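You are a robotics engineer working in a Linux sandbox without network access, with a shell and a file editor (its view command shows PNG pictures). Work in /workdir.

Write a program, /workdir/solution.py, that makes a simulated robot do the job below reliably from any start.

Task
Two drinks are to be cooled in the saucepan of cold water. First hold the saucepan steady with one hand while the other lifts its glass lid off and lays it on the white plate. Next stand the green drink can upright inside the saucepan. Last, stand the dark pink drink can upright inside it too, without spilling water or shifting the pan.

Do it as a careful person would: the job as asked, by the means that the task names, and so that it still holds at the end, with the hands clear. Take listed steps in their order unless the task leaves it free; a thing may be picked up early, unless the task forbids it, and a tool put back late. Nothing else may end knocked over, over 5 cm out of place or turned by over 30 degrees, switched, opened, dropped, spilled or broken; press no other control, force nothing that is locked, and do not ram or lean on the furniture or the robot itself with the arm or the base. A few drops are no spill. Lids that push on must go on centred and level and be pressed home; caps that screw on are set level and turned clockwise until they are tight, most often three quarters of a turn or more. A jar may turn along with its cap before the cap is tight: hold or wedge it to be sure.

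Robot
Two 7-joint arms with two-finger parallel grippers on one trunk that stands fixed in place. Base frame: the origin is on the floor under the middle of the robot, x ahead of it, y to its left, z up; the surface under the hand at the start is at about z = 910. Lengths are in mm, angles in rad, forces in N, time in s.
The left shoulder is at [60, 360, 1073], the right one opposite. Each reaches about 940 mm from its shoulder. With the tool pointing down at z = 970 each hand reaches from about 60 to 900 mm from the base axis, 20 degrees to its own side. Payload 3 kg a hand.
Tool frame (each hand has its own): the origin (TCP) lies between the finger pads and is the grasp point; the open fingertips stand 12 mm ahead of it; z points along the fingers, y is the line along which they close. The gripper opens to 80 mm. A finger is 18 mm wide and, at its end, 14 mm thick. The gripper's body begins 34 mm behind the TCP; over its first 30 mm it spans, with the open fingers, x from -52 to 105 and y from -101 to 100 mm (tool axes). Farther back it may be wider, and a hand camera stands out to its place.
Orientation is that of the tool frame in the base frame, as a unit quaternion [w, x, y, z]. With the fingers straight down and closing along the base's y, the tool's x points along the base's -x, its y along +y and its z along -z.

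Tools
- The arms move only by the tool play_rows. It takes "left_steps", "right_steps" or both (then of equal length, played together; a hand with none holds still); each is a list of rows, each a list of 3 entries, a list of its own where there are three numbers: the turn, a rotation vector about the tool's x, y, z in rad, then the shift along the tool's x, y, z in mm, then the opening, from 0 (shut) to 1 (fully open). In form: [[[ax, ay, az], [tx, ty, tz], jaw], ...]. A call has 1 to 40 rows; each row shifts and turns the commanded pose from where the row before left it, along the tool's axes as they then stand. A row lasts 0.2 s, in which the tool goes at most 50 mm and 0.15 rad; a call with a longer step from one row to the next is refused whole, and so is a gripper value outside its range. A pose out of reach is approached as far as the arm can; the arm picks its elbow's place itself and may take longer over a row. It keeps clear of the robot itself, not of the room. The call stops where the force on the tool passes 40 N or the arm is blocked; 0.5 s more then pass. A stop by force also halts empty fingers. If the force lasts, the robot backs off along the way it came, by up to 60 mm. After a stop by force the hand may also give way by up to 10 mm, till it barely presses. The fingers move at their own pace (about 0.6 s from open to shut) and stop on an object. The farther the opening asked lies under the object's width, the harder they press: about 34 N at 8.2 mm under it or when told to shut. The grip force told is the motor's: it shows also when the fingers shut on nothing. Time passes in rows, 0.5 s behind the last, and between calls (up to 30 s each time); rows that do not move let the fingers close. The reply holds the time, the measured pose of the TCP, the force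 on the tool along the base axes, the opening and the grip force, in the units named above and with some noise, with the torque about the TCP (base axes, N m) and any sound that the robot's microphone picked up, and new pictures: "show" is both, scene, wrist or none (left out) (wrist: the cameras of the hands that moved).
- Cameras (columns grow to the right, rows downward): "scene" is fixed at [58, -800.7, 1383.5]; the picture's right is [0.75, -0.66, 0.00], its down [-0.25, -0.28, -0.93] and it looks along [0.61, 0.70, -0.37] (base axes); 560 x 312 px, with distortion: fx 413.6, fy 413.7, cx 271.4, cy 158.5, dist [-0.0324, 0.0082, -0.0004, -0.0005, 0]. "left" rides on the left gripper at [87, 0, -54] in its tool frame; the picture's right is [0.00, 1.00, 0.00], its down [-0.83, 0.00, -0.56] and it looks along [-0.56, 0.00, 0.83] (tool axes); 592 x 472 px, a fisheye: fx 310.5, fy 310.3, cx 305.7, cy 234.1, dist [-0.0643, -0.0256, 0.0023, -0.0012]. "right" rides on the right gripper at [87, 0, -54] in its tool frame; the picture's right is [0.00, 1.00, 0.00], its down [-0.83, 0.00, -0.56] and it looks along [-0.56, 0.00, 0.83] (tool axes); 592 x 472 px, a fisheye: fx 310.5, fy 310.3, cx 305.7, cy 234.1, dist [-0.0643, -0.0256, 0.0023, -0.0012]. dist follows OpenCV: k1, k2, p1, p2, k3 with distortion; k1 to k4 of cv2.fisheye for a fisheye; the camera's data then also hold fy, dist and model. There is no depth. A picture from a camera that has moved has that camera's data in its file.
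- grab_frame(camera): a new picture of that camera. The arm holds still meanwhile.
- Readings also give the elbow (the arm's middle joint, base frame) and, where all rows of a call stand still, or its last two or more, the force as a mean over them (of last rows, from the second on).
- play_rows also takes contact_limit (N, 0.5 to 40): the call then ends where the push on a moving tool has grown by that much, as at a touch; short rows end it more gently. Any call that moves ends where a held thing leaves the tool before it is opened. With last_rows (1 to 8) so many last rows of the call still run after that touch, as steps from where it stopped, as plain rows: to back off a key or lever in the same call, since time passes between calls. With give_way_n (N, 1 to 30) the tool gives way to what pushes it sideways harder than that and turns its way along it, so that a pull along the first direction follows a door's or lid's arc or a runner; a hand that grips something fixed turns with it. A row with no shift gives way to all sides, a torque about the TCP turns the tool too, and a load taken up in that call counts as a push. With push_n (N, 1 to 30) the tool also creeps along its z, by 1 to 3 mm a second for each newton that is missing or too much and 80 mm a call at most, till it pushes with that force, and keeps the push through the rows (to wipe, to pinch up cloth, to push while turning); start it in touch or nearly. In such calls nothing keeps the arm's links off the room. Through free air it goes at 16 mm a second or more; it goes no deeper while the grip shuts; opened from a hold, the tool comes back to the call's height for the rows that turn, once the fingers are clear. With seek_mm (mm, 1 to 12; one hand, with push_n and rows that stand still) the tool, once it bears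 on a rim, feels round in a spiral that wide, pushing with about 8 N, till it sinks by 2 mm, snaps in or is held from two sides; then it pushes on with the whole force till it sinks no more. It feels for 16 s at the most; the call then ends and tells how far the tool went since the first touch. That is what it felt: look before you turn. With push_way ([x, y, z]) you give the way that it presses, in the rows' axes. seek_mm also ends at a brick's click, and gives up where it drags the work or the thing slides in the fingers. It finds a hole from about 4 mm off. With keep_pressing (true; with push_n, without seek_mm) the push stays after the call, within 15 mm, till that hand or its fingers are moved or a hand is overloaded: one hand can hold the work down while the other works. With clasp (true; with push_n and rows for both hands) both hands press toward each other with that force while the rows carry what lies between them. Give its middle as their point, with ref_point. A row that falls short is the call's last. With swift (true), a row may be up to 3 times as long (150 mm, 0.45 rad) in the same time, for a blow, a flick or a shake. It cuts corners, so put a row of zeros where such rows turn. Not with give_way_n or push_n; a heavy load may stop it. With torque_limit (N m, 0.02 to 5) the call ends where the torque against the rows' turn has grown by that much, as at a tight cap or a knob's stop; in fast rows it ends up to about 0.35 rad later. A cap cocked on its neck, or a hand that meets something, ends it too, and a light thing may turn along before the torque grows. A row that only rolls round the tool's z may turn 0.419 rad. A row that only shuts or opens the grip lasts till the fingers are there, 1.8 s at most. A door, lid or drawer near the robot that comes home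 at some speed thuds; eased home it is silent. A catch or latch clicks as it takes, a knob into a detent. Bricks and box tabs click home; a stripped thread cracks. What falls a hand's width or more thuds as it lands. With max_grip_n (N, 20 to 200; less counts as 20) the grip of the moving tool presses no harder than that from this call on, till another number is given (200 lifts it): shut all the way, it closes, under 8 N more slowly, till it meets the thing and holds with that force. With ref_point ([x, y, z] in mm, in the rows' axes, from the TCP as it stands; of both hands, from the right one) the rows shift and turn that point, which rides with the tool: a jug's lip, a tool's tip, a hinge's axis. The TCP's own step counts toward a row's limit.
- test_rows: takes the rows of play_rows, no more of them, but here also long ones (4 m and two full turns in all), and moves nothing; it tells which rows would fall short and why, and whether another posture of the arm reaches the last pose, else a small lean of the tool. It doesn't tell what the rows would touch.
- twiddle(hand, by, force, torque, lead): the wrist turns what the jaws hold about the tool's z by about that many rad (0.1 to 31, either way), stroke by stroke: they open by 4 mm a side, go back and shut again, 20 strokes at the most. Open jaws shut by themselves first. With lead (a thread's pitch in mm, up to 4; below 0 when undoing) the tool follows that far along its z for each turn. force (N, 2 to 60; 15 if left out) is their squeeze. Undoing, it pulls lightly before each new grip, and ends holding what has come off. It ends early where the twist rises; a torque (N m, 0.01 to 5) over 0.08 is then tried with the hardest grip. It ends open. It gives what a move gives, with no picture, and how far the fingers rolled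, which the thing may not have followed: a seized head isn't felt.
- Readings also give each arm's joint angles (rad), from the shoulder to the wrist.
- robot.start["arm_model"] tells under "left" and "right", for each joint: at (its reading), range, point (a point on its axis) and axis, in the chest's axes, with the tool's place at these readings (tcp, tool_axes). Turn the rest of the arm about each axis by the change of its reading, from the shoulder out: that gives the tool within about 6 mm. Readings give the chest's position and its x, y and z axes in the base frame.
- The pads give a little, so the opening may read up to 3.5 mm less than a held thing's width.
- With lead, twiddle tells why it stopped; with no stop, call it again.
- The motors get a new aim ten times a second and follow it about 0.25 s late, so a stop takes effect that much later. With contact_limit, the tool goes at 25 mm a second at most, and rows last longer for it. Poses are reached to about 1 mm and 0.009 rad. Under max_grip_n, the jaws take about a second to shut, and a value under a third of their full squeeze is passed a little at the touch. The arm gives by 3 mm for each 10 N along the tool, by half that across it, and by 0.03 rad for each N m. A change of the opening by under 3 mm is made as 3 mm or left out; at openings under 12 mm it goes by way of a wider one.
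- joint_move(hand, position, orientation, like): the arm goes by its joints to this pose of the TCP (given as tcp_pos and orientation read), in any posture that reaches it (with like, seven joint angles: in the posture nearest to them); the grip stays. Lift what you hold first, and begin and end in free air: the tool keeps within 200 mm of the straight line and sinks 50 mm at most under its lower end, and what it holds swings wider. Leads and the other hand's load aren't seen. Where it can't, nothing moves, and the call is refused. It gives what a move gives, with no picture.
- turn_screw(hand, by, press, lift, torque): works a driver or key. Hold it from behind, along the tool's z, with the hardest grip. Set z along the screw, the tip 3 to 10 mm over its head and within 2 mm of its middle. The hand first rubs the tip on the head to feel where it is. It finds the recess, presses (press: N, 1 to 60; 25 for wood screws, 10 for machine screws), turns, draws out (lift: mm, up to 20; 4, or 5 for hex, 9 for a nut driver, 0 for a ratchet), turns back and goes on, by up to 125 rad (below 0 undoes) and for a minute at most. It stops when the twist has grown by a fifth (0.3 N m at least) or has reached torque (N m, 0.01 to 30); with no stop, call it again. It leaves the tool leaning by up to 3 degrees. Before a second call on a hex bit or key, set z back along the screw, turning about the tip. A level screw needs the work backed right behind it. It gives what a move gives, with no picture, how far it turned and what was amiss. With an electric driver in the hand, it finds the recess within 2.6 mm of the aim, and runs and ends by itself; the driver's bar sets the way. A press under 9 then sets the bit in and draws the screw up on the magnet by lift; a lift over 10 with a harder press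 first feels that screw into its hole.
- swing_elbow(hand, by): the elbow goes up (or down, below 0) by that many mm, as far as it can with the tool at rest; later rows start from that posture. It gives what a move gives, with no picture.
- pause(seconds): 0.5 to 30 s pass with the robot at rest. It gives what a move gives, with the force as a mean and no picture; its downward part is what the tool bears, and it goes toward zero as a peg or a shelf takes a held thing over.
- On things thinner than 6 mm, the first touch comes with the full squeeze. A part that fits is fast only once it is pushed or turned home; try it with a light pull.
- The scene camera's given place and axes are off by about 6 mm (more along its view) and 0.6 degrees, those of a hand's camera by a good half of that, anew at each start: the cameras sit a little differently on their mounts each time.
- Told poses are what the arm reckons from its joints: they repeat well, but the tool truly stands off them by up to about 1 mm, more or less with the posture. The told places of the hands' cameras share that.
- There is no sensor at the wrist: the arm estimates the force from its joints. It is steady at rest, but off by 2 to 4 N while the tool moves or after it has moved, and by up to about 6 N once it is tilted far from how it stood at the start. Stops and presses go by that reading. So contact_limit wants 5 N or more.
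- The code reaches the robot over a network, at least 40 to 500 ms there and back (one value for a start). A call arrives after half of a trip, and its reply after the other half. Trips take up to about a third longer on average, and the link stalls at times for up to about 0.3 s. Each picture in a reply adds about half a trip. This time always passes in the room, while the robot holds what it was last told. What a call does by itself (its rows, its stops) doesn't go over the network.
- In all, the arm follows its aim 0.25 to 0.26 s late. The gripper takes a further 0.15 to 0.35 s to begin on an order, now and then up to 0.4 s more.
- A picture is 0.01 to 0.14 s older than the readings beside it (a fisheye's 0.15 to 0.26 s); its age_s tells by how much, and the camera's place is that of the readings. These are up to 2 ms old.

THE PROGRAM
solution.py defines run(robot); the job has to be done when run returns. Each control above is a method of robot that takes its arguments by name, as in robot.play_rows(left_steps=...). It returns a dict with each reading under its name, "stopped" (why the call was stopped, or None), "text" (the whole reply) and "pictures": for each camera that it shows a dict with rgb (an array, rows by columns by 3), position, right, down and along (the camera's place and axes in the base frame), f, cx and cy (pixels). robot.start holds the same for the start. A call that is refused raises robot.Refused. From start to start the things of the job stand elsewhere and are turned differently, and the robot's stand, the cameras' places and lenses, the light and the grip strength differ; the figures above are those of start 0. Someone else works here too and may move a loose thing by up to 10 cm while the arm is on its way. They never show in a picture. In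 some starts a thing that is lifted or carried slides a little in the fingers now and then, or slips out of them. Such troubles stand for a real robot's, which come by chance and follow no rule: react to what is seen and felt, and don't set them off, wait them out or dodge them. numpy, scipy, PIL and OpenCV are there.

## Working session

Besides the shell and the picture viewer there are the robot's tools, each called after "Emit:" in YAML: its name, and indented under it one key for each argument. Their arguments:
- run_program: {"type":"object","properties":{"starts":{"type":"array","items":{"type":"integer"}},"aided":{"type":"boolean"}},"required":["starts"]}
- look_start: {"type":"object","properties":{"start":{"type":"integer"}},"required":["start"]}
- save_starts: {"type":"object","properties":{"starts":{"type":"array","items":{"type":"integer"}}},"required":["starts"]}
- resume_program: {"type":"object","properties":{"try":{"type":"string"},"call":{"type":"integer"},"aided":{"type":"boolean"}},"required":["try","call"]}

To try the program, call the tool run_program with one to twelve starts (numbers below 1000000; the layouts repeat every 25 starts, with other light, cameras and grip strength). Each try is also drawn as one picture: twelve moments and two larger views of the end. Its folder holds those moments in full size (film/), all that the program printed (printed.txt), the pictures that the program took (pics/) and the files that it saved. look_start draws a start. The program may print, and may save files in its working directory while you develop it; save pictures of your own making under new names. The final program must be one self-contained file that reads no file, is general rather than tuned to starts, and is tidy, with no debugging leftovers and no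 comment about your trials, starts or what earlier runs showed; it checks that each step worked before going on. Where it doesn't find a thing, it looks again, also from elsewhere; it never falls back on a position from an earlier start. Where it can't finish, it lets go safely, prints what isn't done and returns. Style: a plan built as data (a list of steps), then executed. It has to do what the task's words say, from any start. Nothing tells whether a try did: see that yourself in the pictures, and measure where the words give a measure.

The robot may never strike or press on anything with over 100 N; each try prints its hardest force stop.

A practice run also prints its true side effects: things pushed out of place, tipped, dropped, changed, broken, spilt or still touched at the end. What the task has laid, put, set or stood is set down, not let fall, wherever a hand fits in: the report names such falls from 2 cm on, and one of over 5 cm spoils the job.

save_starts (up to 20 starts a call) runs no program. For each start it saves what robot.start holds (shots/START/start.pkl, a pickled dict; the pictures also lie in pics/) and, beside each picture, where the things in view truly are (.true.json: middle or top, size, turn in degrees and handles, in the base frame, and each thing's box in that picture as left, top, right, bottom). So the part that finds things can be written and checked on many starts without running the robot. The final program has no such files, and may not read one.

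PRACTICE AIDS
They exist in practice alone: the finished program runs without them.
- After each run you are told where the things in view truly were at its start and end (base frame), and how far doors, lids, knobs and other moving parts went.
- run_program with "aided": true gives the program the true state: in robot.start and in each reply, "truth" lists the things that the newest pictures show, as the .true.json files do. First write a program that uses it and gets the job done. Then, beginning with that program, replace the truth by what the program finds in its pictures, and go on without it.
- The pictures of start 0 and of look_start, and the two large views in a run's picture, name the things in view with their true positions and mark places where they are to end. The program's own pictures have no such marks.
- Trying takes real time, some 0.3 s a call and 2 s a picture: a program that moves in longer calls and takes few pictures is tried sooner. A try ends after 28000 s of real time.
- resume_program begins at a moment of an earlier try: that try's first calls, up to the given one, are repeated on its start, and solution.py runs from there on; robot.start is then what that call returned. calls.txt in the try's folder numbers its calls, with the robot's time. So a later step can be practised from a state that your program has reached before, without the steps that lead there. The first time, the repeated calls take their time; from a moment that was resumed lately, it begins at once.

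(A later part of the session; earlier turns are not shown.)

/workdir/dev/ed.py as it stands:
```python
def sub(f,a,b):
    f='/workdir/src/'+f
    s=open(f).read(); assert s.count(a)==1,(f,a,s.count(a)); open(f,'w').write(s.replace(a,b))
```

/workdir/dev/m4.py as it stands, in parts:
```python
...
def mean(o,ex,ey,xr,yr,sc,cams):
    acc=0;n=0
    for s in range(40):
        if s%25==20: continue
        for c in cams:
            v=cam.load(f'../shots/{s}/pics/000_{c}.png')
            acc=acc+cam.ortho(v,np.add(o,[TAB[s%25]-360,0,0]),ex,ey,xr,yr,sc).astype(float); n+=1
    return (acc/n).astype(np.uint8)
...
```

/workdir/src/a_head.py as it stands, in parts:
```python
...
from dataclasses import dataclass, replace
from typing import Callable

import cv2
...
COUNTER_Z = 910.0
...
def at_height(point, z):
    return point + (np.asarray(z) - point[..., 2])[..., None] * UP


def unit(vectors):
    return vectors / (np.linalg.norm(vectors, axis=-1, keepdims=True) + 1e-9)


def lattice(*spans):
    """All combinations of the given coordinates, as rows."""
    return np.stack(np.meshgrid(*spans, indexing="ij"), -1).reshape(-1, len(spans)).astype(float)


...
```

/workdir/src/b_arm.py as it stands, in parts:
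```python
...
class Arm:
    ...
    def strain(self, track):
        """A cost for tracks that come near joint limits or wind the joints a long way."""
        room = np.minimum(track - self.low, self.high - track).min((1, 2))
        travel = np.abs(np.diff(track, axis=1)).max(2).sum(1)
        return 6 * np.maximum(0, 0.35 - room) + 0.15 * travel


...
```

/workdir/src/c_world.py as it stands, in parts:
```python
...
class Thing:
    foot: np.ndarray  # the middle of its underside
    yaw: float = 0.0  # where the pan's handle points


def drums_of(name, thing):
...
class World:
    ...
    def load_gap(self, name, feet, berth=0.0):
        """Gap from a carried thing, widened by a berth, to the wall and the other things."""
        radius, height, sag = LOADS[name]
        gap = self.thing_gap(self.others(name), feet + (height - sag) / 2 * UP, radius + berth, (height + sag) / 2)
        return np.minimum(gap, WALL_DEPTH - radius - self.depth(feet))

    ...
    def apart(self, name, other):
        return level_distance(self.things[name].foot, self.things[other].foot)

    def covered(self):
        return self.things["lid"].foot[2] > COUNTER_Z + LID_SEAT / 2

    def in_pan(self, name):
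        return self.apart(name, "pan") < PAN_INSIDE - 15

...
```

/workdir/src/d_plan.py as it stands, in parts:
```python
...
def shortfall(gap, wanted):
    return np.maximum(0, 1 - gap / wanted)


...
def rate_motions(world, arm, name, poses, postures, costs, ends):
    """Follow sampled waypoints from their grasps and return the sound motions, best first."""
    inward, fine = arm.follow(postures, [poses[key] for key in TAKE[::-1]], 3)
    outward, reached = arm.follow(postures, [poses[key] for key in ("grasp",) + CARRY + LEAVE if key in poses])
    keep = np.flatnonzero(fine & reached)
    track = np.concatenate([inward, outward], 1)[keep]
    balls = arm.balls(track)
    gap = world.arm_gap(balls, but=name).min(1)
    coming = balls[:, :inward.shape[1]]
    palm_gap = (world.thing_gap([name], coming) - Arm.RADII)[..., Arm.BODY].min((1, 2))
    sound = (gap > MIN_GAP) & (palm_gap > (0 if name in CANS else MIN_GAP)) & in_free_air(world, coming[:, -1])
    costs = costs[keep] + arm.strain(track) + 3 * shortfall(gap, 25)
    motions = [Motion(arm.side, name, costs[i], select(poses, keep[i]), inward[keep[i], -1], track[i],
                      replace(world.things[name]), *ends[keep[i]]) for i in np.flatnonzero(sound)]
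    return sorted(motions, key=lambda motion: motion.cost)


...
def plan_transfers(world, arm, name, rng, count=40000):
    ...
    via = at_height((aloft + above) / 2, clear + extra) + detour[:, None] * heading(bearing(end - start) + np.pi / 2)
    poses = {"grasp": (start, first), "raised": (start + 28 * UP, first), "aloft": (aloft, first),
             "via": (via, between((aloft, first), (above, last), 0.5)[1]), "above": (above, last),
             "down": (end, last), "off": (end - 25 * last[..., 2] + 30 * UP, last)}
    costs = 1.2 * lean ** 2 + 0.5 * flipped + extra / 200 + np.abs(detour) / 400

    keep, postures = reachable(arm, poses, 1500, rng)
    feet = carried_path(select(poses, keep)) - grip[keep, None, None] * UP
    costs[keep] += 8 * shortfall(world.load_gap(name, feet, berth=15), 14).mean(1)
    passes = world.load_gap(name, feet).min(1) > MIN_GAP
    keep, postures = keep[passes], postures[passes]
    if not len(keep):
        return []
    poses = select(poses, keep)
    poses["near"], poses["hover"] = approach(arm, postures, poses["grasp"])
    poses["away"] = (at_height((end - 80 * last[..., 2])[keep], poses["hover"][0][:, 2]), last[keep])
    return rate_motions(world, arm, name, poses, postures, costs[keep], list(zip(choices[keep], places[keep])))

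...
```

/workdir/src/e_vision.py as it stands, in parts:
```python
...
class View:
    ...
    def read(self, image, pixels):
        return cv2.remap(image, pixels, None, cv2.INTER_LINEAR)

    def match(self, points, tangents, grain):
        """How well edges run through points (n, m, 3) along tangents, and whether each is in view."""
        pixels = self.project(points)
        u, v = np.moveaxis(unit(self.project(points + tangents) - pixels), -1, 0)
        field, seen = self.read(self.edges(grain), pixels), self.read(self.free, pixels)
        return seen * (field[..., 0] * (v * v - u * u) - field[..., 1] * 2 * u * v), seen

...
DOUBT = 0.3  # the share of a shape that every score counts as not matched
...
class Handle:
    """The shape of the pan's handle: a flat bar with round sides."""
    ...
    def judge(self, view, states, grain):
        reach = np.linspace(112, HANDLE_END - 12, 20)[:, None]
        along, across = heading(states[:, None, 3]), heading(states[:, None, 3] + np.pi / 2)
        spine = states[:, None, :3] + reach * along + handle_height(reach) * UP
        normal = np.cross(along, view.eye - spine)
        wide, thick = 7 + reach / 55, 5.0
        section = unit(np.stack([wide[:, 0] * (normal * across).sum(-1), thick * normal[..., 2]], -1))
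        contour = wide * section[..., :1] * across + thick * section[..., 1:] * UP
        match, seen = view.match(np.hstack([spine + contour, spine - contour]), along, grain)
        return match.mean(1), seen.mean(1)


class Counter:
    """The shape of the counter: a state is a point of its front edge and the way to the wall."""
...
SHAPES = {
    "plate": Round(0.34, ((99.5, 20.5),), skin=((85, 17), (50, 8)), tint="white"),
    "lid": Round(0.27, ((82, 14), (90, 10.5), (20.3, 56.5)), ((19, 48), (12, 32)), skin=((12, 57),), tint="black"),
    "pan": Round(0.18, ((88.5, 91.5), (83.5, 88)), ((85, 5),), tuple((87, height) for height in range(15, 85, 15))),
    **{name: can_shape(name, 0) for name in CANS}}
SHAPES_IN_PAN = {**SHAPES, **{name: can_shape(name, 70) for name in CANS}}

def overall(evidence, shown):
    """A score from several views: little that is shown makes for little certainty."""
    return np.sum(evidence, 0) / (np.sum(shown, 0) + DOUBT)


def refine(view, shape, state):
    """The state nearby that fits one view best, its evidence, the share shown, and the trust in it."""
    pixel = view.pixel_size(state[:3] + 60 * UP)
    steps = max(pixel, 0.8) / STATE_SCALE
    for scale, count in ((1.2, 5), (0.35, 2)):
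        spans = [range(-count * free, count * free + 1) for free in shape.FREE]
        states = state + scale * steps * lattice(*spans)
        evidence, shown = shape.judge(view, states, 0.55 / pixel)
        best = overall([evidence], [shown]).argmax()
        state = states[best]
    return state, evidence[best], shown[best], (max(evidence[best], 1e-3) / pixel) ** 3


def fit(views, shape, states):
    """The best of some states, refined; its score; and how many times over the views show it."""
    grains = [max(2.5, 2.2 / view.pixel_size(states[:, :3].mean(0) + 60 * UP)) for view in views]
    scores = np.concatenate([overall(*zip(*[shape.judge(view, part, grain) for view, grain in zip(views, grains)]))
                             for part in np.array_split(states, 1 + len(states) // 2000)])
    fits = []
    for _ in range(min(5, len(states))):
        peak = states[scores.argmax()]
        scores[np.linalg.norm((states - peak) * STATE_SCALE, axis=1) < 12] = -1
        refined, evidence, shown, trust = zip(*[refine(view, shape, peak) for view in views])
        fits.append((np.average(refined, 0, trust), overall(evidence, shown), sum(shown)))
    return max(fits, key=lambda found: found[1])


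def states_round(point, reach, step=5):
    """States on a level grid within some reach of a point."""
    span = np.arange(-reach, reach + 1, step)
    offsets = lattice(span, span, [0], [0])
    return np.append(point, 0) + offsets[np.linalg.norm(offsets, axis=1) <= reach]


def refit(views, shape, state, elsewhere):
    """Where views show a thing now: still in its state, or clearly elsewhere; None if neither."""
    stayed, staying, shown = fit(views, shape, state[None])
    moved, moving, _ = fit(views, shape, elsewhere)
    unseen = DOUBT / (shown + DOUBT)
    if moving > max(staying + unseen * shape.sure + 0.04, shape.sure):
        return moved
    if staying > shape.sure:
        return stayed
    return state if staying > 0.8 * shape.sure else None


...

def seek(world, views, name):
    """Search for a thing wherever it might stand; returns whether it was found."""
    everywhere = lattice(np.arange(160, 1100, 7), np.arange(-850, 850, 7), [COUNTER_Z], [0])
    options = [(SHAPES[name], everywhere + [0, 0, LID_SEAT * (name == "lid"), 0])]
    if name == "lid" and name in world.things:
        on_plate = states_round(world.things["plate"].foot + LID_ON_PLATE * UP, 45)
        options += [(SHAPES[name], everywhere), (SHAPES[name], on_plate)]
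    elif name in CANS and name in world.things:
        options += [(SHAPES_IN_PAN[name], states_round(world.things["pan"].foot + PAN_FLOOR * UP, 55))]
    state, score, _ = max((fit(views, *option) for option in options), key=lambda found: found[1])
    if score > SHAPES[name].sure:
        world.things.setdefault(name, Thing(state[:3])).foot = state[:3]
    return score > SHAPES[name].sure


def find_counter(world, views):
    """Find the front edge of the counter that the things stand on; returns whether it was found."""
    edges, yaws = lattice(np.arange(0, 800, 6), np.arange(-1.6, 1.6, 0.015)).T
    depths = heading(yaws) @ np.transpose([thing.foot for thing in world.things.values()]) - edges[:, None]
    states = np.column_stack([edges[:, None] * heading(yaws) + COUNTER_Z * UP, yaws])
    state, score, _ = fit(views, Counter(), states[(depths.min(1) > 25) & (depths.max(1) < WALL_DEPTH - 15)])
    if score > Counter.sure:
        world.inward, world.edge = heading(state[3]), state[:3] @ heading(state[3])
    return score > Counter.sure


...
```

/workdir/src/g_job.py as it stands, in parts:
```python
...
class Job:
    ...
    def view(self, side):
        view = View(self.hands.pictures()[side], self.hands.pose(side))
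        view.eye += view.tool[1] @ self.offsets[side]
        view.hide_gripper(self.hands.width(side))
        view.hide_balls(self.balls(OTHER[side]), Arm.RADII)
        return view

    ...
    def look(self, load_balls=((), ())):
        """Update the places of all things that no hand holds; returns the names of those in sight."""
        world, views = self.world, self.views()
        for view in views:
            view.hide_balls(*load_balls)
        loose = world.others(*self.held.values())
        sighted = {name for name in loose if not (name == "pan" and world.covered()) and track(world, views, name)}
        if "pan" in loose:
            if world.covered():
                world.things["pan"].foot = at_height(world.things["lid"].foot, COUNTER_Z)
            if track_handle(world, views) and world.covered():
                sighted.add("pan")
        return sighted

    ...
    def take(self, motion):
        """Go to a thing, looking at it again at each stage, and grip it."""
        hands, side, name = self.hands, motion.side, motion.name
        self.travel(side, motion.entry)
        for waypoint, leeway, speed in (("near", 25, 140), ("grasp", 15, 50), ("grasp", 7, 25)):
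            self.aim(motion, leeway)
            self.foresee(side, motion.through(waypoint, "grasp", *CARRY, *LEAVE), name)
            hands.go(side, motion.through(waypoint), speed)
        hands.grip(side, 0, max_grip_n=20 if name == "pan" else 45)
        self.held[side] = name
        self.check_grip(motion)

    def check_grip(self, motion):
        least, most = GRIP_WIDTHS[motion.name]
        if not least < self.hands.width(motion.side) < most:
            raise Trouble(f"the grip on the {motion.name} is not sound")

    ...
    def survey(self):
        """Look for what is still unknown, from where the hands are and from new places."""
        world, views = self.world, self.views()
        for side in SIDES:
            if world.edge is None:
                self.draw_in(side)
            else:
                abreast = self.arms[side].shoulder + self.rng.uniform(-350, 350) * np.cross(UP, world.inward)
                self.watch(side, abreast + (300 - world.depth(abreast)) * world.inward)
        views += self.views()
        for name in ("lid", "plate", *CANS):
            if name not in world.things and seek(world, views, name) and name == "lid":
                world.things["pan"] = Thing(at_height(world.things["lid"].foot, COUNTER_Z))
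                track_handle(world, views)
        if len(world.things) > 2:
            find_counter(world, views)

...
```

```bash
cd /workdir && cat dev/z_log.py dev/bt.py dev/ed.py dev/lib.py dev/data.py dev/tplan.py
```

```text
import pickle, time, traceback, builtins
np.set_printoptions(precision=1,suppress=True,linewidth=200)
_n=[0]
def log(*a): builtins.print(*a,file=open('log.txt','a'))
def print(*a): log('PRINT',*a); builtins.print(*a)
def _truth(r):
    T={}
    for o in r.get('truth') or []:
        if 'foot_top_z' not in o: continue
        f=np.array([*o['centre'][:2],o['foot_top_z'][0]]); y=np.radians(o['yaw'])
        k={'saucepan lid':'lid','saucepan':'pan','greasy plate':'plate','drink can':'can'}.get(o['name'])
        if k: T.setdefault(k,[]).append((f-83*heading(y)*(k=='pan'),y,o['tilt']))
    return T
_look=Job.look
def look(self,*a):
    old={n:t.foot for n,t in self.world.things.items()}; s=_look(self,*a); T=_truth(self.hands.readings); m=''
    for n,t in self.world.things.items():
        m+=f" {n[:3].upper() if n in s else n[:3]}({t.foot[0]:.0f},{t.foot[1]:.0f}"+(f",{np.degrees(t.yaw):.0f}d" if n=='pan' else '')+')'
        if level_distance(old[n],t.foot)>15: m+='MOVED'
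        if n in s and n.split()[-1] in T: e=min(np.linalg.norm(f-t.foot) for f,_,_ in T[n.split()[-1]]); m+=f"e{e:.0f}"+'!BAD'*bool(e>15)
    log('LOOK',_n[0]-1,traceback.extract_stack()[-2].name,m); return s
Job.look=look
def _wrap(name,fmt):
    f=globals()[name]
    def g(*a,**k):
        o=f(*a,**k); log(name.upper(),fmt(o,*a)); return o
    globals()[name]=g
def _d(m):
    R=m.poses['grasp'][1]; return f"{m.side} {m.name} c{m.cost:.1f} lean{np.degrees(np.arccos(-R[2,2])):.0f} sl{np.degrees(np.arcsin(R[2,1])):.0f} cam{R[2,0]:.1f}"
_wrap('plan_lid_move',lambda o,*a:_d(o[0])+' / '+_d(o[1])); _wrap('plan_can_move',lambda o,*a:_d(o)); _wrap('slide_between',lambda o,*a:o)
_wrap('seek',lambda o,w,v,n:(n,bool(o),w.things.get(n))); _wrap('find_counter',lambda o,w,v:(bool(o),w.edge,w.edge and np.degrees(bearing(w.inward))))
class Log:
    def __init__(s,r): s.r=r; s.start=r.start; s.Refused=r.Refused; s.save(r.start)
    def save(s,o): pickle.dump(dict(o),open(f'look{_n[0]:02d}.pkl','wb')); _n[0]+=1
    def __getattr__(s,n):
        def f(**k):
            h=k.get('hand') or ('left' if 'left_steps' in k else 'right')
            try: o=getattr(s.r,n)(**k)
            except s.Refused as e: log('REFUSED',n,h,e); raise
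            if 'show' in k: s.save(o); return o
            who=[x.name for x in traceback.extract_stack() if x.name not in ('f','play','move','go','swing')][-1]
            log(f"  {o['time_s']} {who} {h[0]}",o[h+'_tcp_pos'],'F',o[h+'_contact_force'],'w',o[h+'_width'],o[h+'_grasp_force'],('dq %.2f'%np.abs(np.subtract(k['like'],o[h+'_joint angles'])).max()) if 'like' in k else '',('STOP '+o['stopped'][:40]) if o['stopped'] else '',[a for a,b in o.items() if a not in s.start and not any(x in a for x in ('allow','mean','stopped'))] or '',o.get('sound') or '')
            return o
        return f
_run=run
def run(robot):
    try: _run(Log(robot))
    except Exception: print('CRASH',traceback.format_exc())
import glob,sys
s=''.join(open(f).read() for f in sorted(glob.glob('/workdir/src/[a-y]_*.py')))
open('/workdir/solution.py','w').write(s+('' if 'final' in sys.argv else open('/workdir/dev/z_log.py').read()))
compile(s,'s','exec')
def sub(f,a,b):
    f='/workdir/src/'+f
    s=open(f).read(); assert s.count(a)==1,(f,a,s.count(a)); open(f,'w').write(s.replace(a,b))
import glob, json, pickle, time, sys
exec(compile(''.join(open(f).read() for f in sorted(glob.glob('/workdir/src/[a-y]_*.py'))),'sol','exec'))
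np.set_printoptions(precision=2,suppress=True,linewidth=170)
TAB=[780,730,630,730,730,730,730,780,730,780,730,730,780,830,730,730,580,780,780,630,830,730,780,730,780]
def start_truth(s):
    out={}
    for c in ('scene','left','right'):
        for o in json.load(open(f'/workdir/shots/{s}/pics/000_{c}.true.json'))['things']:
            if 'centre' in o: out[(o['name'],tuple(o['centre']))]=o
    return list(out.values())
def true_world(s):
    import cam
    st=pickle.load(open(f'/workdir/shots/{s}/start.pkl','rb')); w=World(); cans=[]
    for o in start_truth(s):
        f=np.array([*o['centre'][:2],o.get('foot_top_z',[0])[0]])
        if o['name']=='saucepan lid': w.things['lid']=Thing(f); w.things['pan']=Thing(at_height(f,910),np.radians(o['yaw']))
        if o['name']=='greasy plate': w.things['plate']=Thing(f)
        if o['name']=='drink can':
            g=0
            for p in st['pictures'].values():
                uv=cam.project(p,f+np.random.uniform([-15,-15,15],[15,15,100],(200,3))).astype(int); H,W=p['rgb'].shape[:2]
                px=p['rgb'][uv[:,1].clip(0,H-1),uv[:,0].clip(0,W-1)].astype(float); g+=(px[:,1]-px[:,0]).mean()
            cans.append((g,f))
    w.inward=heading(np.pi/4 if s%25==20 else 0.); w.edge=TAB[s%25]-360
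    cans.sort(key=lambda c:-c[0]); w.things['green can']=Thing(cans[0][1]); w.things['pink can']=Thing(cans[1][1])
    return st,w
def descr(m):
    R=m.poses['grasp'][1]
    return f"{m.side[0]} c{m.cost:.1f} lean{np.degrees(np.arccos(-R[2,2])):.0f} sl{np.degrees(np.arcsin(R[2,1])):.0f} cam{R[2,0]:.1f}"+(f" h{m.poses['via'][0][2]:.0f}" if 'via' in m.poses else '')
exec(open('/workdir/dev/lib.py').read())
import cam
from mont import mont
def pose(r,side):
    w,x,y,z=r[side+'_orientation']; return np.array(r[side+'_tcp_pos']),Rotation.from_quat([x,y,z,w]).as_matrix()
OFF=pickle.load(open('dev/off.pkl','rb'))
def episodes(which=None):
    for d in sorted(glob.glob('runs/00[45]_start*')):
        s=int(d.split('start')[1])
        if which and s not in which: continue
        st,w=true_world(s); arms={h:Arm(h,st) for h in SIDES}; T=dict(w.things); tilt={}
        for f in sorted(glob.glob(d+'/look*.pkl')):
            r=pickle.load(open(f,'rb')); cans=[]; tag=r['tag']; seen=set()
            if tag=='fail': break
            for o in r['truth']:
                if 'foot_top_z' not in o: continue
                p=np.array([*o['centre'][:2],o['foot_top_z'][0]])
                if o['name']=='saucepan lid': T['lid']=Thing(p); seen.add('lid')
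                if o['name']=='saucepan': y=np.radians(o['yaw']); T['pan']=Thing(p-83*heading(y),y); seen.add('pan')
                if o['name']=='greasy plate': T['plate']=Thing(p); seen.add('plate')
                if o['name']=='drink can': cans.append(p)
            cur=tag.split(' ',1)[1] if tag.endswith('can') else CANS[0]; oth=CANS[1-CANS.index(cur)]
            for p in cans:
                n=oth if level_distance(p,T[oth].foot)<15 else cur
                T[n]=Thing(p); seen.add(n)
            def views(r=r,d=d,arms=arms):
                out={}
                for h in SIDES:
                    if h in r['pictures']:
                        P=pose(r,h); v=View(r['pictures'][h],P); v.eye+=P[1]@OFF[d,h]
                        v.hide_gripper(r[h+'_width']); v.hide_balls(arms[OTHER[h]].balls(np.array(r[OTHER[h]+'_joint angles'])),Arm.RADII)
                        out[h]=v
                return out
            yield s,tag,r,dict(T),seen,views
def draw(v,shape,states,cols=((0,255,0),(0,0,255),(255,0,0))):
    im=v.camera['rgb'][:,:,::-1].copy(); im=np.uint8(255*(im/255)**.7); im[v.free==0]//=2
    for st,c in zip(states,cols):
        class Spy:
            eye=v.eye
            def match(s,P,t,g):
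                for u in v.project(P)[0]: cv2.circle(im,tuple(np.int32(u*8)),10,c,-1,cv2.LINE_AA,3)
                return v.match(P,t,g)
            def tint(s,*a): return v.tint(*a)
        shape.judge(Spy(),np.array([st],float),1)
    return im
class Rob:
    def __init__(s,r): s.start=r
_jobs={}
def replay(d,i):
    """job whose hands show look i of run folder d"""
    if d not in _jobs: _jobs[d]=Job(Rob(pickle.load(open(f'runs/{d}/look00.pkl','rb'))))
    j=_jobs[d]; j.hands.readings=pickle.load(open(f'runs/{d}/look{i:02d}.pkl','rb')); return j
exec(open('/workdir/dev/lib.py').read())
for s in map(int,sys.argv[1:]):
    st,w=true_world(s); arms={h:Arm(h,st) for h in SIDES}; rng=np.random.default_rng(0); t=time.time(); m=f'{s:2d}'
    try:
        h,tr=plan_lid_move(w,arms,rng); g=ball_gap(arms[tr.side].balls(tr.track),Arm.RADII,arms[h.side].balls(h.track[0]),Arm.RADII).min(); m+=f' hold {descr(h)} lid {descr(tr)} gap{g:.0f}'
    except Trouble as e: m+=' NOLID'
    w.things['lid']=Thing(w.places_for('lid')[0])
    for c in CANS:
        try: mo=plan_can_move(w,arms,c,rng); w.things[c]=Thing(mo.place); m+=' | '+descr(mo)
        except Trouble as e: m+=' | NONE'
    print(m.replace(' sl0','').replace(' sl-0',''),'%.0fs'%(time.time()-t),flush=True)
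```

```bash
cd /workdir && ls runs | tail -30 && cut -c1-190 runs/007_start2/log.txt | grep -v "^  " | head -80; cat summ.py; cat dev/mont.py
```

```text
002_start0
004_start0
005_start1
005_start12
005_start14
005_start16
005_start2
005_start20
005_start24
005_start3
005_start4
005_start5
005_start6
005_start7
006_start2
006_start20
007_start2
SEEK ('lid', True, Thing(foot=array([ 412. , -127.7,  996. ]), yaw=0.0))
SEEK ('plate', True, Thing(foot=array([555.1, 152. , 910. ]), yaw=0.0))
SEEK ('green can', True, Thing(foot=array([825.6,  98. , 910. ]), yaw=0.0))
SEEK ('pink can', True, Thing(foot=array([717.7, -54.3, 910. ]), yaw=0.0))
FIND_COUNTER (True, np.float64(270.3918352865235), np.float64(0.20556195070603958))
LOOK 1 find  LID(412,-128)e2 PAN(412,-128,-89d)e2 PLA(555,151)e2 GRE(826,100)e2 PIN(717,-54)e1
LOOK 1 find  LID(412,-128)e2 PAN(412,-128,-89d)e2 PLA(555,152)e2 GRE(826,99)e1 PIN(717,-54)e1
PLAN_LID_MOVE right pan c0.4 lean29 sl0 cam-0.5 / left lid c0.5 lean0 sl0 cam0.0
LOOK 2 aim  LID(413,-125)e1 PAN(413,-125,-90d)e1 PLA(557,153)e1 GRE(826,99)e1 PIN(716,-55)e2
LOOK 3 aim  LID(413,-125)e1 PAN(413,-125,-90d)e1 PLA(556,154)e2 GRE(826,99)e1 PIN(719,-51)e4
LOOK 4 aim  LID(412,-124)e3 pan(412,-124,-90d) PLA(556,154)e2 GRE(826,99)e1 PIN(715,-54)e3
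PRINT Trying to hold the pan and lay its lid on the plate: the pan is not where it was.
LOOK 5 find  LID(411,-123)e3 PAN(411,-123,-89d)e3 PLA(556,154)e2 GRE(826,99)e1 PIN(716,-56)e3
LOOK 5 find  LID(411,-123)e3 PAN(411,-123,-89d)e3 PLA(556,154)e2 GRE(826,99)e1 PIN(716,-56)e2
PLAN_LID_MOVE right pan c0.5 lean33 sl-0 cam-0.5 / left lid c0.5 lean0 sl0 cam0.0
LOOK 6 aim  LID(411,-124)e2 PAN(411,-124,-89d)e2 PLA(554,149)e4 gre(826,99) PIN(717,-55)e1
LOOK 7 aim  LID(411,-124)e2 PAN(411,-124,-89d)e2 PLA(554,149)e4 GRE(826,99)e1 PIN(719,-52)e3
LOOK 8 aim  LID(411,-125)e1 pan(411,-125,-89d) pla(554,149) GRE(826,99)e1 PIN(716,-55)e2
PRINT Trying to hold the pan and lay its lid on the plate: the pan is not where it was.
LOOK 9 find  LID(411,-125)e1 PAN(411,-125,-89d)e1 PLA(557,154)e2 GRE(831,101)e5 PIN(717,-54)e1
LOOK 9 find  LID(411,-125)e1 PAN(411,-125,-89d)e1 PLA(556,154)e2 GRE(830,101)e5 PIN(717,-54)e2
PLAN_LID_MOVE right pan c0.5 lean36 sl0 cam-0.6 / left lid c0.5 lean1 sl0 cam-0.0
LOOK 10 aim  LID(412,-124)e2 PAN(412,-124,-90d)e2 PLA(555,150)e3 gre(830,101) PIN(717,-54)e1
LOOK 11 aim  LID(412,-124)e2 PAN(412,-124,-90d)e2 PLA(555,150)e3 gre(830,101) PIN(718,-54)e1
LOOK 12 aim  LID(411,-125)e1 pan(411,-125,-90d) pla(555,150) GRE(830,101)e5 PIN(718,-54)e1
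PRINT Trying to hold the pan and lay its lid on the plate: the pan is not where it was.
LOOK 13 find  LID(412,-124)e2 PAN(412,-124,-90d)e2 PLA(557,153)e1 GRE(829,100)e4 PIN(717,-54)e1
LOOK 13 find  LID(412,-124)e2 PAN(412,-124,-90d)e2 PLA(557,153)e1 GRE(830,100)e4 PIN(718,-55)e1
PLAN_LID_MOVE right pan c0.5 lean30 sl0 cam-0.5 / left lid c0.5 lean0 sl0 cam0.0
LOOK 14 aim  LID(412,-125)e2 PAN(412,-125,-90d)e2 PLA(556,152)e1 gre(830,100) PIN(718,-53)e2
LOOK 15 aim  LID(412,-124)e2 PAN(412,-124,-90d)e2 pla(556,152) gre(830,100) PIN(719,-51)e4
LOOK 16 aim  LID(412,-124)e2 PAN(412,-124,99d)e2 pla(556,152) gre(830,100) PIN(716,-53)e2
PRINT Trying to hold the pan and lay its lid on the plate: the pan has moved.
LOOK 17 find  LID(412,-125)e1 PAN(412,-125,-90d)e2 PLA(556,149)e3 GRE(830,100)e4 PIN(718,-54)e1
LOOK 17 find  LID(412,-125)e1 PAN(412,-125,-90d)e1 PLA(555,149)e4 GRE(830,100)e4 PIN(718,-54)e1
PLAN_LID_MOVE right pan c0.6 lean29 sl0 cam-0.5 / left lid c0.5 lean0 sl0 cam0.0
LOOK 18 aim  LID(411,-124)e3 PAN(411,-124,-89d)e3 PLA(556,153)e2 gre(830,100) PIN(717,-54)e2
LOOK 19 aim  LID(410,-124)e3 PAN(410,-124,-89d)e2 PLA(558,155)e3 gre(830,100) PIN(719,-51)e4
LOOK 20 aim  LID(410,-121)e5 PAN(410,-121,-89d)e5 PLA(558,155)e3 gre(830,100) PIN(719,-51)e5
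LOOK 21 aim  LID(411,-125)e1 pan(410,-121,-89d) PLA(555,154)e3 gre(830,100) PIN(722,-52)e5
LOOK 22 aim  LID(412,-126)e1 pan(410,-121,-89d) PLA(552,154)e5 gre(830,100) PIN(725,-50)e9
LOOK 23 aim  LID(412,-126)e1 pan(410,-121,-89d) PLA(550,154)e7 gre(830,100) pin(725,-50)
SLIDE_BETWEEN 0.0
SLIDE_BETWEEN 0.5
LOOK 26 line_up  lid(412,-126) pan(410,-121,-89d) PLA(555,152)e2 gre(830,100) PIN(725,-50)e9
LOOK 27 find  LID(552,153)e3 PAN(411,-126,-90d)e1 pla(555,152) gre(830,100) PIN(714,-54)e4
LOOK 27 find  LID(553,153)e3 PAN(411,-126,-90d)e1 pla(555,152) gre(830,100) PIN(713,-56)e5
LOOK 28 find  LID(553,153)e2 PAN(411,-127,-89d)e1 PLA(555,152)e2 GRE(830,100)e4 PIN(717,-53)e2
PLAN_CAN_MOVE left green can c4.5 lean57 sl0 cam-0.8
LOOK 29 aim  LID(554,152)e2 PAN(412,-127,-89d)e1 pla(555,152) GRE(825,98)e1 PIN(719,-55)e1
LOOK 30 aim  LID(554,151)e2 PAN(412,-127,-89d)e0 pla(555,152) GRE(828,97)e2 PIN(718,-56)e1
LOOK 31 aim  LID(554,151)e2 PAN(411,-128,-89d)e1 pla(555,152) GRE(826,98)e0 PIN(717,-55)e1
SLIDE_BETWEEN 0.0
SLIDE_BETWEEN 0.5
LOOK 34 line_up  LID(554,152)e2 PAN(412,-127,-89d)e1 pla(555,152) gre(826,98) PIN(718,-54)e1
LOOK 35 find  LID(554,151)e2 PAN(411,-127,-89d)e1 PLA(555,152)e2 GRE(430,-94)e1 PIN(717,-54)e2
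LOOK 35 find  LID(554,151)e2 PAN(411,-127,-89d)e1 PLA(555,152)e2 GRE(430,-94)e1 PIN(717,-54)e2
PLAN_CAN_MOVE right pink can c2.1 lean11 sl0 cam-0.2
LOOK 36 aim  LID(555,152)e1 PAN(411,-127,-89d)e1 PLA(556,152)e1 GRE(431,-93)e1 PIN(718,-54)e1
LOOK 37 aim  LID(555,154)e1 PAN(411,-126,-89d)e1 PLA(560,153)e3 GRE(430,-94)e1 PIN(718,-55)e0
LOOK 38 aim  LID(554,154)e1 PAN(411,-126,-89d)e1 PLA(560,153)e3 GRE(431,-94)e0 PIN(718,-55)e1
SLIDE_BETWEEN 0.0
SLIDE_BETWEEN 0.5
LOOK 41 line_up  LID(554,154)e2 PAN(412,-126,-89d)e1 pla(560,153) GRE(431,-94)e0 pin(718,-55)
LOOK 42 find  LID(554,154)e1 PAN(412,-126,-89d)e1 PLA(560,153)e3 GRE(430,-93)e1 PIN(394,-158)e0
LOOK 43 find  LID(553,153)e2 PAN(412,-126,-89d)e1 PLA(560,153)e3 GRE(430,-95)e1 PIN(393,-158)e1
LOOK 43 find  LID(553,153)e2 PAN(412,-126,-89d)e1 PLA(560,153)e3 GRE(430,-95)e1 PIN(393,-158)e1
LOOK 43 find  LID(553,153)e2 PAN(412,-126,-89d)e1 PLA(560,153)e3 GRE(430,-95)e2 PIN(393,-158)e1
PRINT Done: the lid lies on the plate and both cans stand in the pan.
import json,pickle,glob,sys
import numpy as np, cv2
for s in range(20,30):
    d=pickle.load(open(f'shots/{s}/start.pkl','rb'))
    seen={}
    for c in ['scene','left','right']:
        t=json.load(open(f'shots/{s}/pics/000_{c}.true.json'))['things']
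        for o in t:
            k=json.dumps({a:b for a,b in o.items() if 'box' not in a})
            seen.setdefault(k,[]).append(c[0])
    out=[]
    for k,v in sorted(seen.items()):
        o=json.loads(k)
        if 'centre' not in o or o['name']=='saucepan': continue
        out.append(f"{o['name'][-6:]}{[int(x) for x in o['centre']]}{int(o['yaw']) if 'lid' in o['name'] else ''}{'' if len(v)==3 else ''.join(v)}" + (str([int(x) for x in o['size']]) if 'size' in o and o['size'] not in ([36,26,15],[58,58,134],[200,197,20],[180,180,58]) else ''))
    print(s,' '.join(out))
    print('     ',[(c,p['rgb'].shape,p['f'],p['model']) for c,p in d['pictures'].items()], d['pictures']['scene']['position'], d['left_orientation'])
for g in range(0):
    rows=[]
    for s in range(g*4,g*4+4):
        d=pickle.load(open(f'shots/{s}/start.pkl','rb'))
        ims=[]
        for c in ['scene','right','left']:
            im=d['pictures'][c]['rgb'][:,:,::-1]
            can=np.zeros((472,592,3),np.uint8); can[:im.shape[0],:im.shape[1]]=im
            cv2.putText(can,f'{s} {c}',(5,460),0,0.7,(0,255,255),2)
            ims.append(can)
        rows.append(np.hstack(ims))
    cv2.imwrite(f'pics/g{g}.png',np.vstack(rows))
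import sys,cv2,numpy as np
def mont(files,cols=3,scale=1,out='/workdir/pics/m.png'):
    ims=[]
    for f in files:
        im=cv2.imread(f) if isinstance(f,str) else f
        im=cv2.resize(im,None,fx=scale,fy=scale,interpolation=cv2.INTER_CUBIC if scale>1 else cv2.INTER_AREA)
        if isinstance(f,str): cv2.putText(im,f.split('/')[-1],(5,15),0,0.5,(0,255,255),1)
        ims.append(im)
    H=max(i.shape[0] for i in ims);W=max(i.shape[1] for i in ims)
    rows=(len(ims)+cols-1)//cols
    c=np.zeros((rows*H,cols*W,3),np.uint8)
    for k,i in enumerate(ims): c[k//cols*H:k//cols*H+i.shape[0],k%cols*W:k%cols*W+i.shape[1]]=i
    cv2.imwrite(out,c)
if __name__=='__main__': mont(sys.argv[3:],int(sys.argv[1]),float(sys.argv[2]))
```

View /workdir/start0/pics/000_scene.png

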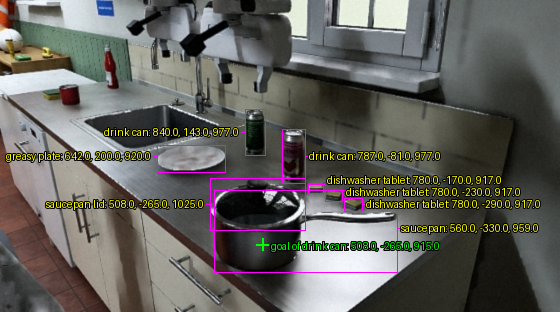

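```bash
cd /workdir && cat > /tmp/e1.py <<'EOF'
import sys; sys.path.insert(0,'dev')
from ed import sub
sub('a_head.py','from typing import Callable\n','from typing import Callable, NamedTuple\n')
sub('c_world.py','''    yaw: float = 0.0  # where the pan's handle points
''','''    yaw: float = 0.0  # where the pan's handle points
    trust: float = 0.0  # how well the best picture has shown it at this place
''')
sub('e_vision.py','''        match, seen = view.match(np.hstack([spine + contour, spine - contour]), along, grain)
        return match.mean(1), seen.mean(1)
''','''        match, seen = view.match(np.hstack([spine + contour, spine - contour]), along, grain)
        broadside = np.tile(np.clip(3 * np.linalg.norm(normal, axis=-1) - 0.9, 0, 1), 2)
        return (broadside * match).mean(1), (broadside * seen).mean(1)
''')
sub('e_vision.py','normal = np.cross(along, view.eye - spine)','normal = np.cross(along, unit(view.eye - spine))')
sub('e_vision.py','''def overall(evidence, shown):''','''class Fit(NamedTuple):
    state: np.ndarray
    score: float
    shown: float  # how many times over the views show the shape
    trust: float  # 1 for a clear picture from close by, far less for a poor one


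def overall(evidence, shown):''')
sub('e_vision.py','''    return state, evidence[best], shown[best], (max(evidence[best], 1e-3) / pixel) ** 3
''','''    return state, evidence[best], shown[best], (max(evidence[best], 1e-3) / shape.sure / pixel) ** 3
''')
sub('e_vision.py','''    """The best of some states, refined; its score; and how many times over the views show it."""''','''    """The best of some states, refined."""''')
sub('e_vision.py','''        fits.append((np.average(refined, 0, trust), overall(evidence, shown), sum(shown)))
    return max(fits, key=lambda found: found[1])
''','''        fits.append(Fit(np.average(refined, 0, trust), overall(evidence, shown), sum(shown), min(1, sum(trust) / 3)))
    return max(fits, key=lambda found: found.score)
''')
s=open('src/e_vision.py').read()
a=s.index('def refit('); b=s.index('def seek(')
s=s[:a]+'''def refit(views, shape, state, elsewhere, trust=0.0):
    """Where views show a thing now: still in its state, or clearly elsewhere; None if neither."""
    stayed, moved = fit(views, shape, state[None]), fit(views, shape, elsewhere)
    unseen = DOUBT / (stayed.shown + DOUBT)
    if moved.score > max(stayed.score + unseen * shape.sure + 0.04, shape.sure):
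        return moved
    if stayed.score < 0.8 * shape.sure:
        return None
    telling = stayed.score > shape.sure and stayed.trust > 0.4 * trust
    return stayed._replace(state=stayed.state if telling else state, trust=max(trust, stayed.trust))


def track(world, views, name):
    """Follow a thing that stands near where it was last seen; returns whether the views show it."""
    thing = world.things[name]
    shape = (SHAPES_IN_PAN if world.in_pan(name) else SHAPES)[name]
    found = refit(views, shape, np.append(thing.foot, 0), states_round(thing.foot, 120), thing.trust)
    if found:
        thing.foot, thing.trust = found.state[:3], found.trust
    return bool(found)


def track_handle(pan, views):
    """Follow the way that the pan's handle points; returns whether the views show it."""
    all_round = lattice(*pan.foot[:, None], np.arange(-np.pi, np.pi, 0.015))
    found = refit(views, Handle(), np.append(pan.foot, pan.yaw), all_round)
    if found:
        pan.yaw = found.state[3]
    return bool(found)


'''+s[b:]
open('src/e_vision.py','w').write(s)
sub('e_vision.py','''    state, score, _ = max((fit(views, *option) for option in options), key=lambda found: found[1])
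    if score > SHAPES[name].sure:
        world.things.setdefault(name, Thing(state[:3])).foot = state[:3]
    return score > SHAPES[name].sure
''','''    found = max((fit(views, *option) for option in options), key=lambda found: found.score)
    if found.score > SHAPES[name].sure:
        world.things[name] = Thing(found.state[:3], world.things[name].yaw if name == "pan" else 0.0)
    return found.score > SHAPES[name].sure
''')
sub('e_vision.py','''    state, score, _ = fit(views, Counter()''','''    state, score, _, _ = fit(views, Counter()''')
sub('g_job.py','''            if world.covered():
                world.things["pan"].foot = at_height(world.things["lid"].foot, COUNTER_Z)
            if track_handle(world, views) and world.covered():
                sighted.add("pan")
''','''            pan, stayed = world.things["pan"], "lid" in sighted and world.apart("pan", "lid") < 6
            if world.covered():
                pan.foot = at_height(world.things["lid"].foot, COUNTER_Z)
            if (track_handle(pan, views) or stayed) and world.covered():
                sighted.add("pan")
''')
sub('g_job.py','''            if name not in world.things and seek(world, views, name) and name == "lid":
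                world.things["pan"] = Thing(at_height(world.things["lid"].foot, COUNTER_Z))
                track_handle(world, views)
''','''            if name not in world.things:
                seek(world, views, name)
        if "lid" in world.things:
            pan = Thing(at_height(world.things["lid"].foot, COUNTER_Z))
            if track_handle(pan, views):
                world.things["pan"] = pan
''')
sub('g_job.py','''        self.held[side] = name
        self.check_grip(motion)''','''        self.held[side] = name
        self.world.things[name].trust = 0.0
        self.check_grip(motion)''')
sub('d_plan.py','''    costs[keep] += 8 * shortfall(world.load_gap(name, feet, berth=15), 14).mean(1)
''','''    strides = np.linalg.norm(np.diff(feet, axis=1), axis=-1)
    costs[keep] += (strides * shortfall(world.load_gap(name, feet[:, 1:], berth=15), 14)).sum(1) / 50
''')
sub('d_plan.py','''    costs = costs[keep] + arm.strain(track) + 3 * shortfall(gap, 25)
''','''    costs = costs[keep] + arm.strain(track) + 3 * shortfall(np.minimum(gap, palm_gap) if name == "pan" else gap, 25)
''')
EOF
python3 /tmp/e1.py && python3 dev/bt.py && cd dev && export OMP_NUM_THREADS=1 && (python3 tplan.py 0 1 2 3 4 5 6 7 8 9 10 11 12 > /tmp/a.txt & python3 tplan.py 13 14 15 16 17 18 19 20 21 22 23 24 > /tmp/b.txt; wait; cat /tmp/a.txt /tmp/b.txt)
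```

```text
 0 hold r c1.7 lean21 sl-19 cam-0.2 lid l c0.4 lean15 cam-0.3 h1074 gap52 | l c1.0 lean25 cam-0.4 h1152 | l c1.2 lean26 cam-0.4 h1197 17s
 1 hold r c0.6 lean1 cam0.0 lid l c0.3 lean0 cam0.0 h1074 gap54 | l c1.3 lean20 cam-0.3 h1151 | l c1.3 lean30 cam-0.5 h1197 16s
 2 hold r c0.8 lean2 cam0.0 lid l c0.3 lean2 cam-0.0 h1074 gap60 | l c4.3 lean54 cam-0.8 h1197 | r c2.0 lean18 cam-0.3 h1195 15s
 3 hold r c1.6 lean21 sl-20 cam0.1 lid l c0.3 lean0 cam0.0 h1074 gap52 | l c1.3 lean0 cam0.0 h1146 | l c1.3 lean28 cam-0.5 h1197 19s
 4 hold r c0.6 lean0 cam0.0 lid l c0.4 lean13 cam-0.2 h1074 gap58 | r c5.8 lean55 cam-0.8 h1152 | l c1.2 lean29 cam-0.5 h1152 12s
 5 hold r c1.3 lean7 cam0.1 lid l c1.1 lean31 cam-0.5 h1074 gap49 | l c1.4 lean27 cam-0.5 h1152 | r c2.6 lean46 cam-0.7 h1243 17s
 6 hold r c3.9 lean44 sl-30 cam0.5 lid l c1.5 lean25 cam-0.4 h1224 gap53 | r c2.0 lean33 cam-0.5 h1243 | l c1.3 lean35 cam-0.6 h1153 27s
 7 hold r c0.9 lean11 cam-0.2 lid l c0.5 lean23 cam-0.4 h1074 gap52 | l c1.1 lean23 cam-0.4 h1151 | r c3.3 lean52 cam-0.8 h1153 13s
 8 hold r c1.6 lean21 sl-19 cam-0.2 lid l c1.1 lean27 cam-0.5 h1119 gap50 | l c1.2 lean38 cam-0.6 h1153 | r c3.6 lean51 cam-0.8 h1153 13s
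 9 hold r c0.6 lean7 cam0.1 lid l c0.5 lean13 cam-0.2 h1074 gap57 | l c1.2 lean26 cam-0.4 h1152 | l c1.4 lean35 cam-0.6 h1153 18s
10 hold r c1.7 lean1 cam0.0 lid l c0.4 lean0 cam0.0 h1074 gap54 | l c1.1 lean20 cam-0.3 h1151 | l c1.5 lean36 cam-0.6 h1198 17s
11 hold r c0.6 lean1 cam0.0 lid l c0.3 lean0 cam0.0 h1074 gap71 | l c1.1 lean28 cam-0.5 h1152 | r c1.4 lean35 cam-0.6 h1153 17s
12 hold r c3.5 lean32 sl-32 cam0.0 lid l c0.6 lean27 cam-0.5 h1074 gap22 | l c1.1 lean26 cam-0.4 h1152 | l c3.2 lean37 cam0.6 h1243 22s
13 hold r c1.7 lean21 sl-19 cam-0.2 lid l c1.1 lean32 cam-0.5 h1074 gap47 | l c1.2 lean20 cam-0.3 h1151 | l c1.4 lean32 cam-0.5 h1198 19s
14 hold r c4.6 lean56 sl-48 cam0.4 lid l c1.5 lean27 cam-0.5 h1224 gap34 | r c1.2 lean16 cam-0.3 h1150 | r c2.3 lean41 cam-0.7 h1243 22s
15 hold r c2.4 lean21 sl-20 cam0.1 lid l c0.3 lean4 cam-0.1 h1074 gap53 | l c2.5 lean47 cam-0.7 h1153 | r c2.2 lean35 cam-0.6 h1153 9s
16 hold r c0.6 lean1 cam0.0 lid l c3.1 lean30 cam0.5 h1164 gap63 | l c2.6 lean43 cam-0.7 h1153 | l c1.7 lean22 cam-0.4 h1196 19s
17 hold r c0.6 lean0 cam0.0 lid l c0.4 lean17 cam-0.3 h1074 gap67 | l c1.4 lean35 cam-0.6 h1198 | r c2.3 lean22 cam-0.4 h1151 15s
18 hold r c1.6 lean21 sl-21 cam-0.1 lid l c0.3 lean4 cam-0.1 h1074 gap51 | l c1.0 lean19 cam-0.3 h1150 | r c2.1 lean32 cam-0.5 h1243 17s
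19 hold r c0.9 lean3 cam-0.0 lid l c0.5 lean0 cam0.0 h1074 gap54 | l c1.7 lean29 cam-0.5 h1152 | l c1.5 lean34 cam-0.6 h1153 20s
20 hold r c3.8 lean55 sl-55 cam0.1 lid l c0.4 lean4 cam-0.1 h1074 gap44 | l c1.1 lean26 cam-0.4 h1152 | l c1.8 lean35 cam-0.6 h1243 11s
21 hold r c0.8 lean2 cam0.0 lid l c0.4 lean0 cam0.0 h1074 gap50 | l c1.1 lean20 cam-0.3 h1151 | l c1.8 lean38 cam-0.6 h1198 15s
22 hold r c0.6 lean0 cam0.0 lid l c0.3 lean4 cam-0.1 h1074 gap75 | r c1.6 lean28 cam-0.5 h1152 | r c1.9 lean38 cam-0.6 h1198 12s
23 hold r c1.5 lean24 cam-0.4 lid l c0.5 lean11 cam-0.2 h1074 gap51 | l c1.3 lean38 cam-0.6 h1153 | r c2.0 lean21 cam-0.4 h1241 11s
24 hold r c4.6 lean56 sl-48 cam0.4 lid l c1.4 lean25 cam-0.4 h1224 gap48 | l c1.9 lean33 cam0.5 h1153 | l c1.5 lean37 cam-0.6 h1198 13s
```

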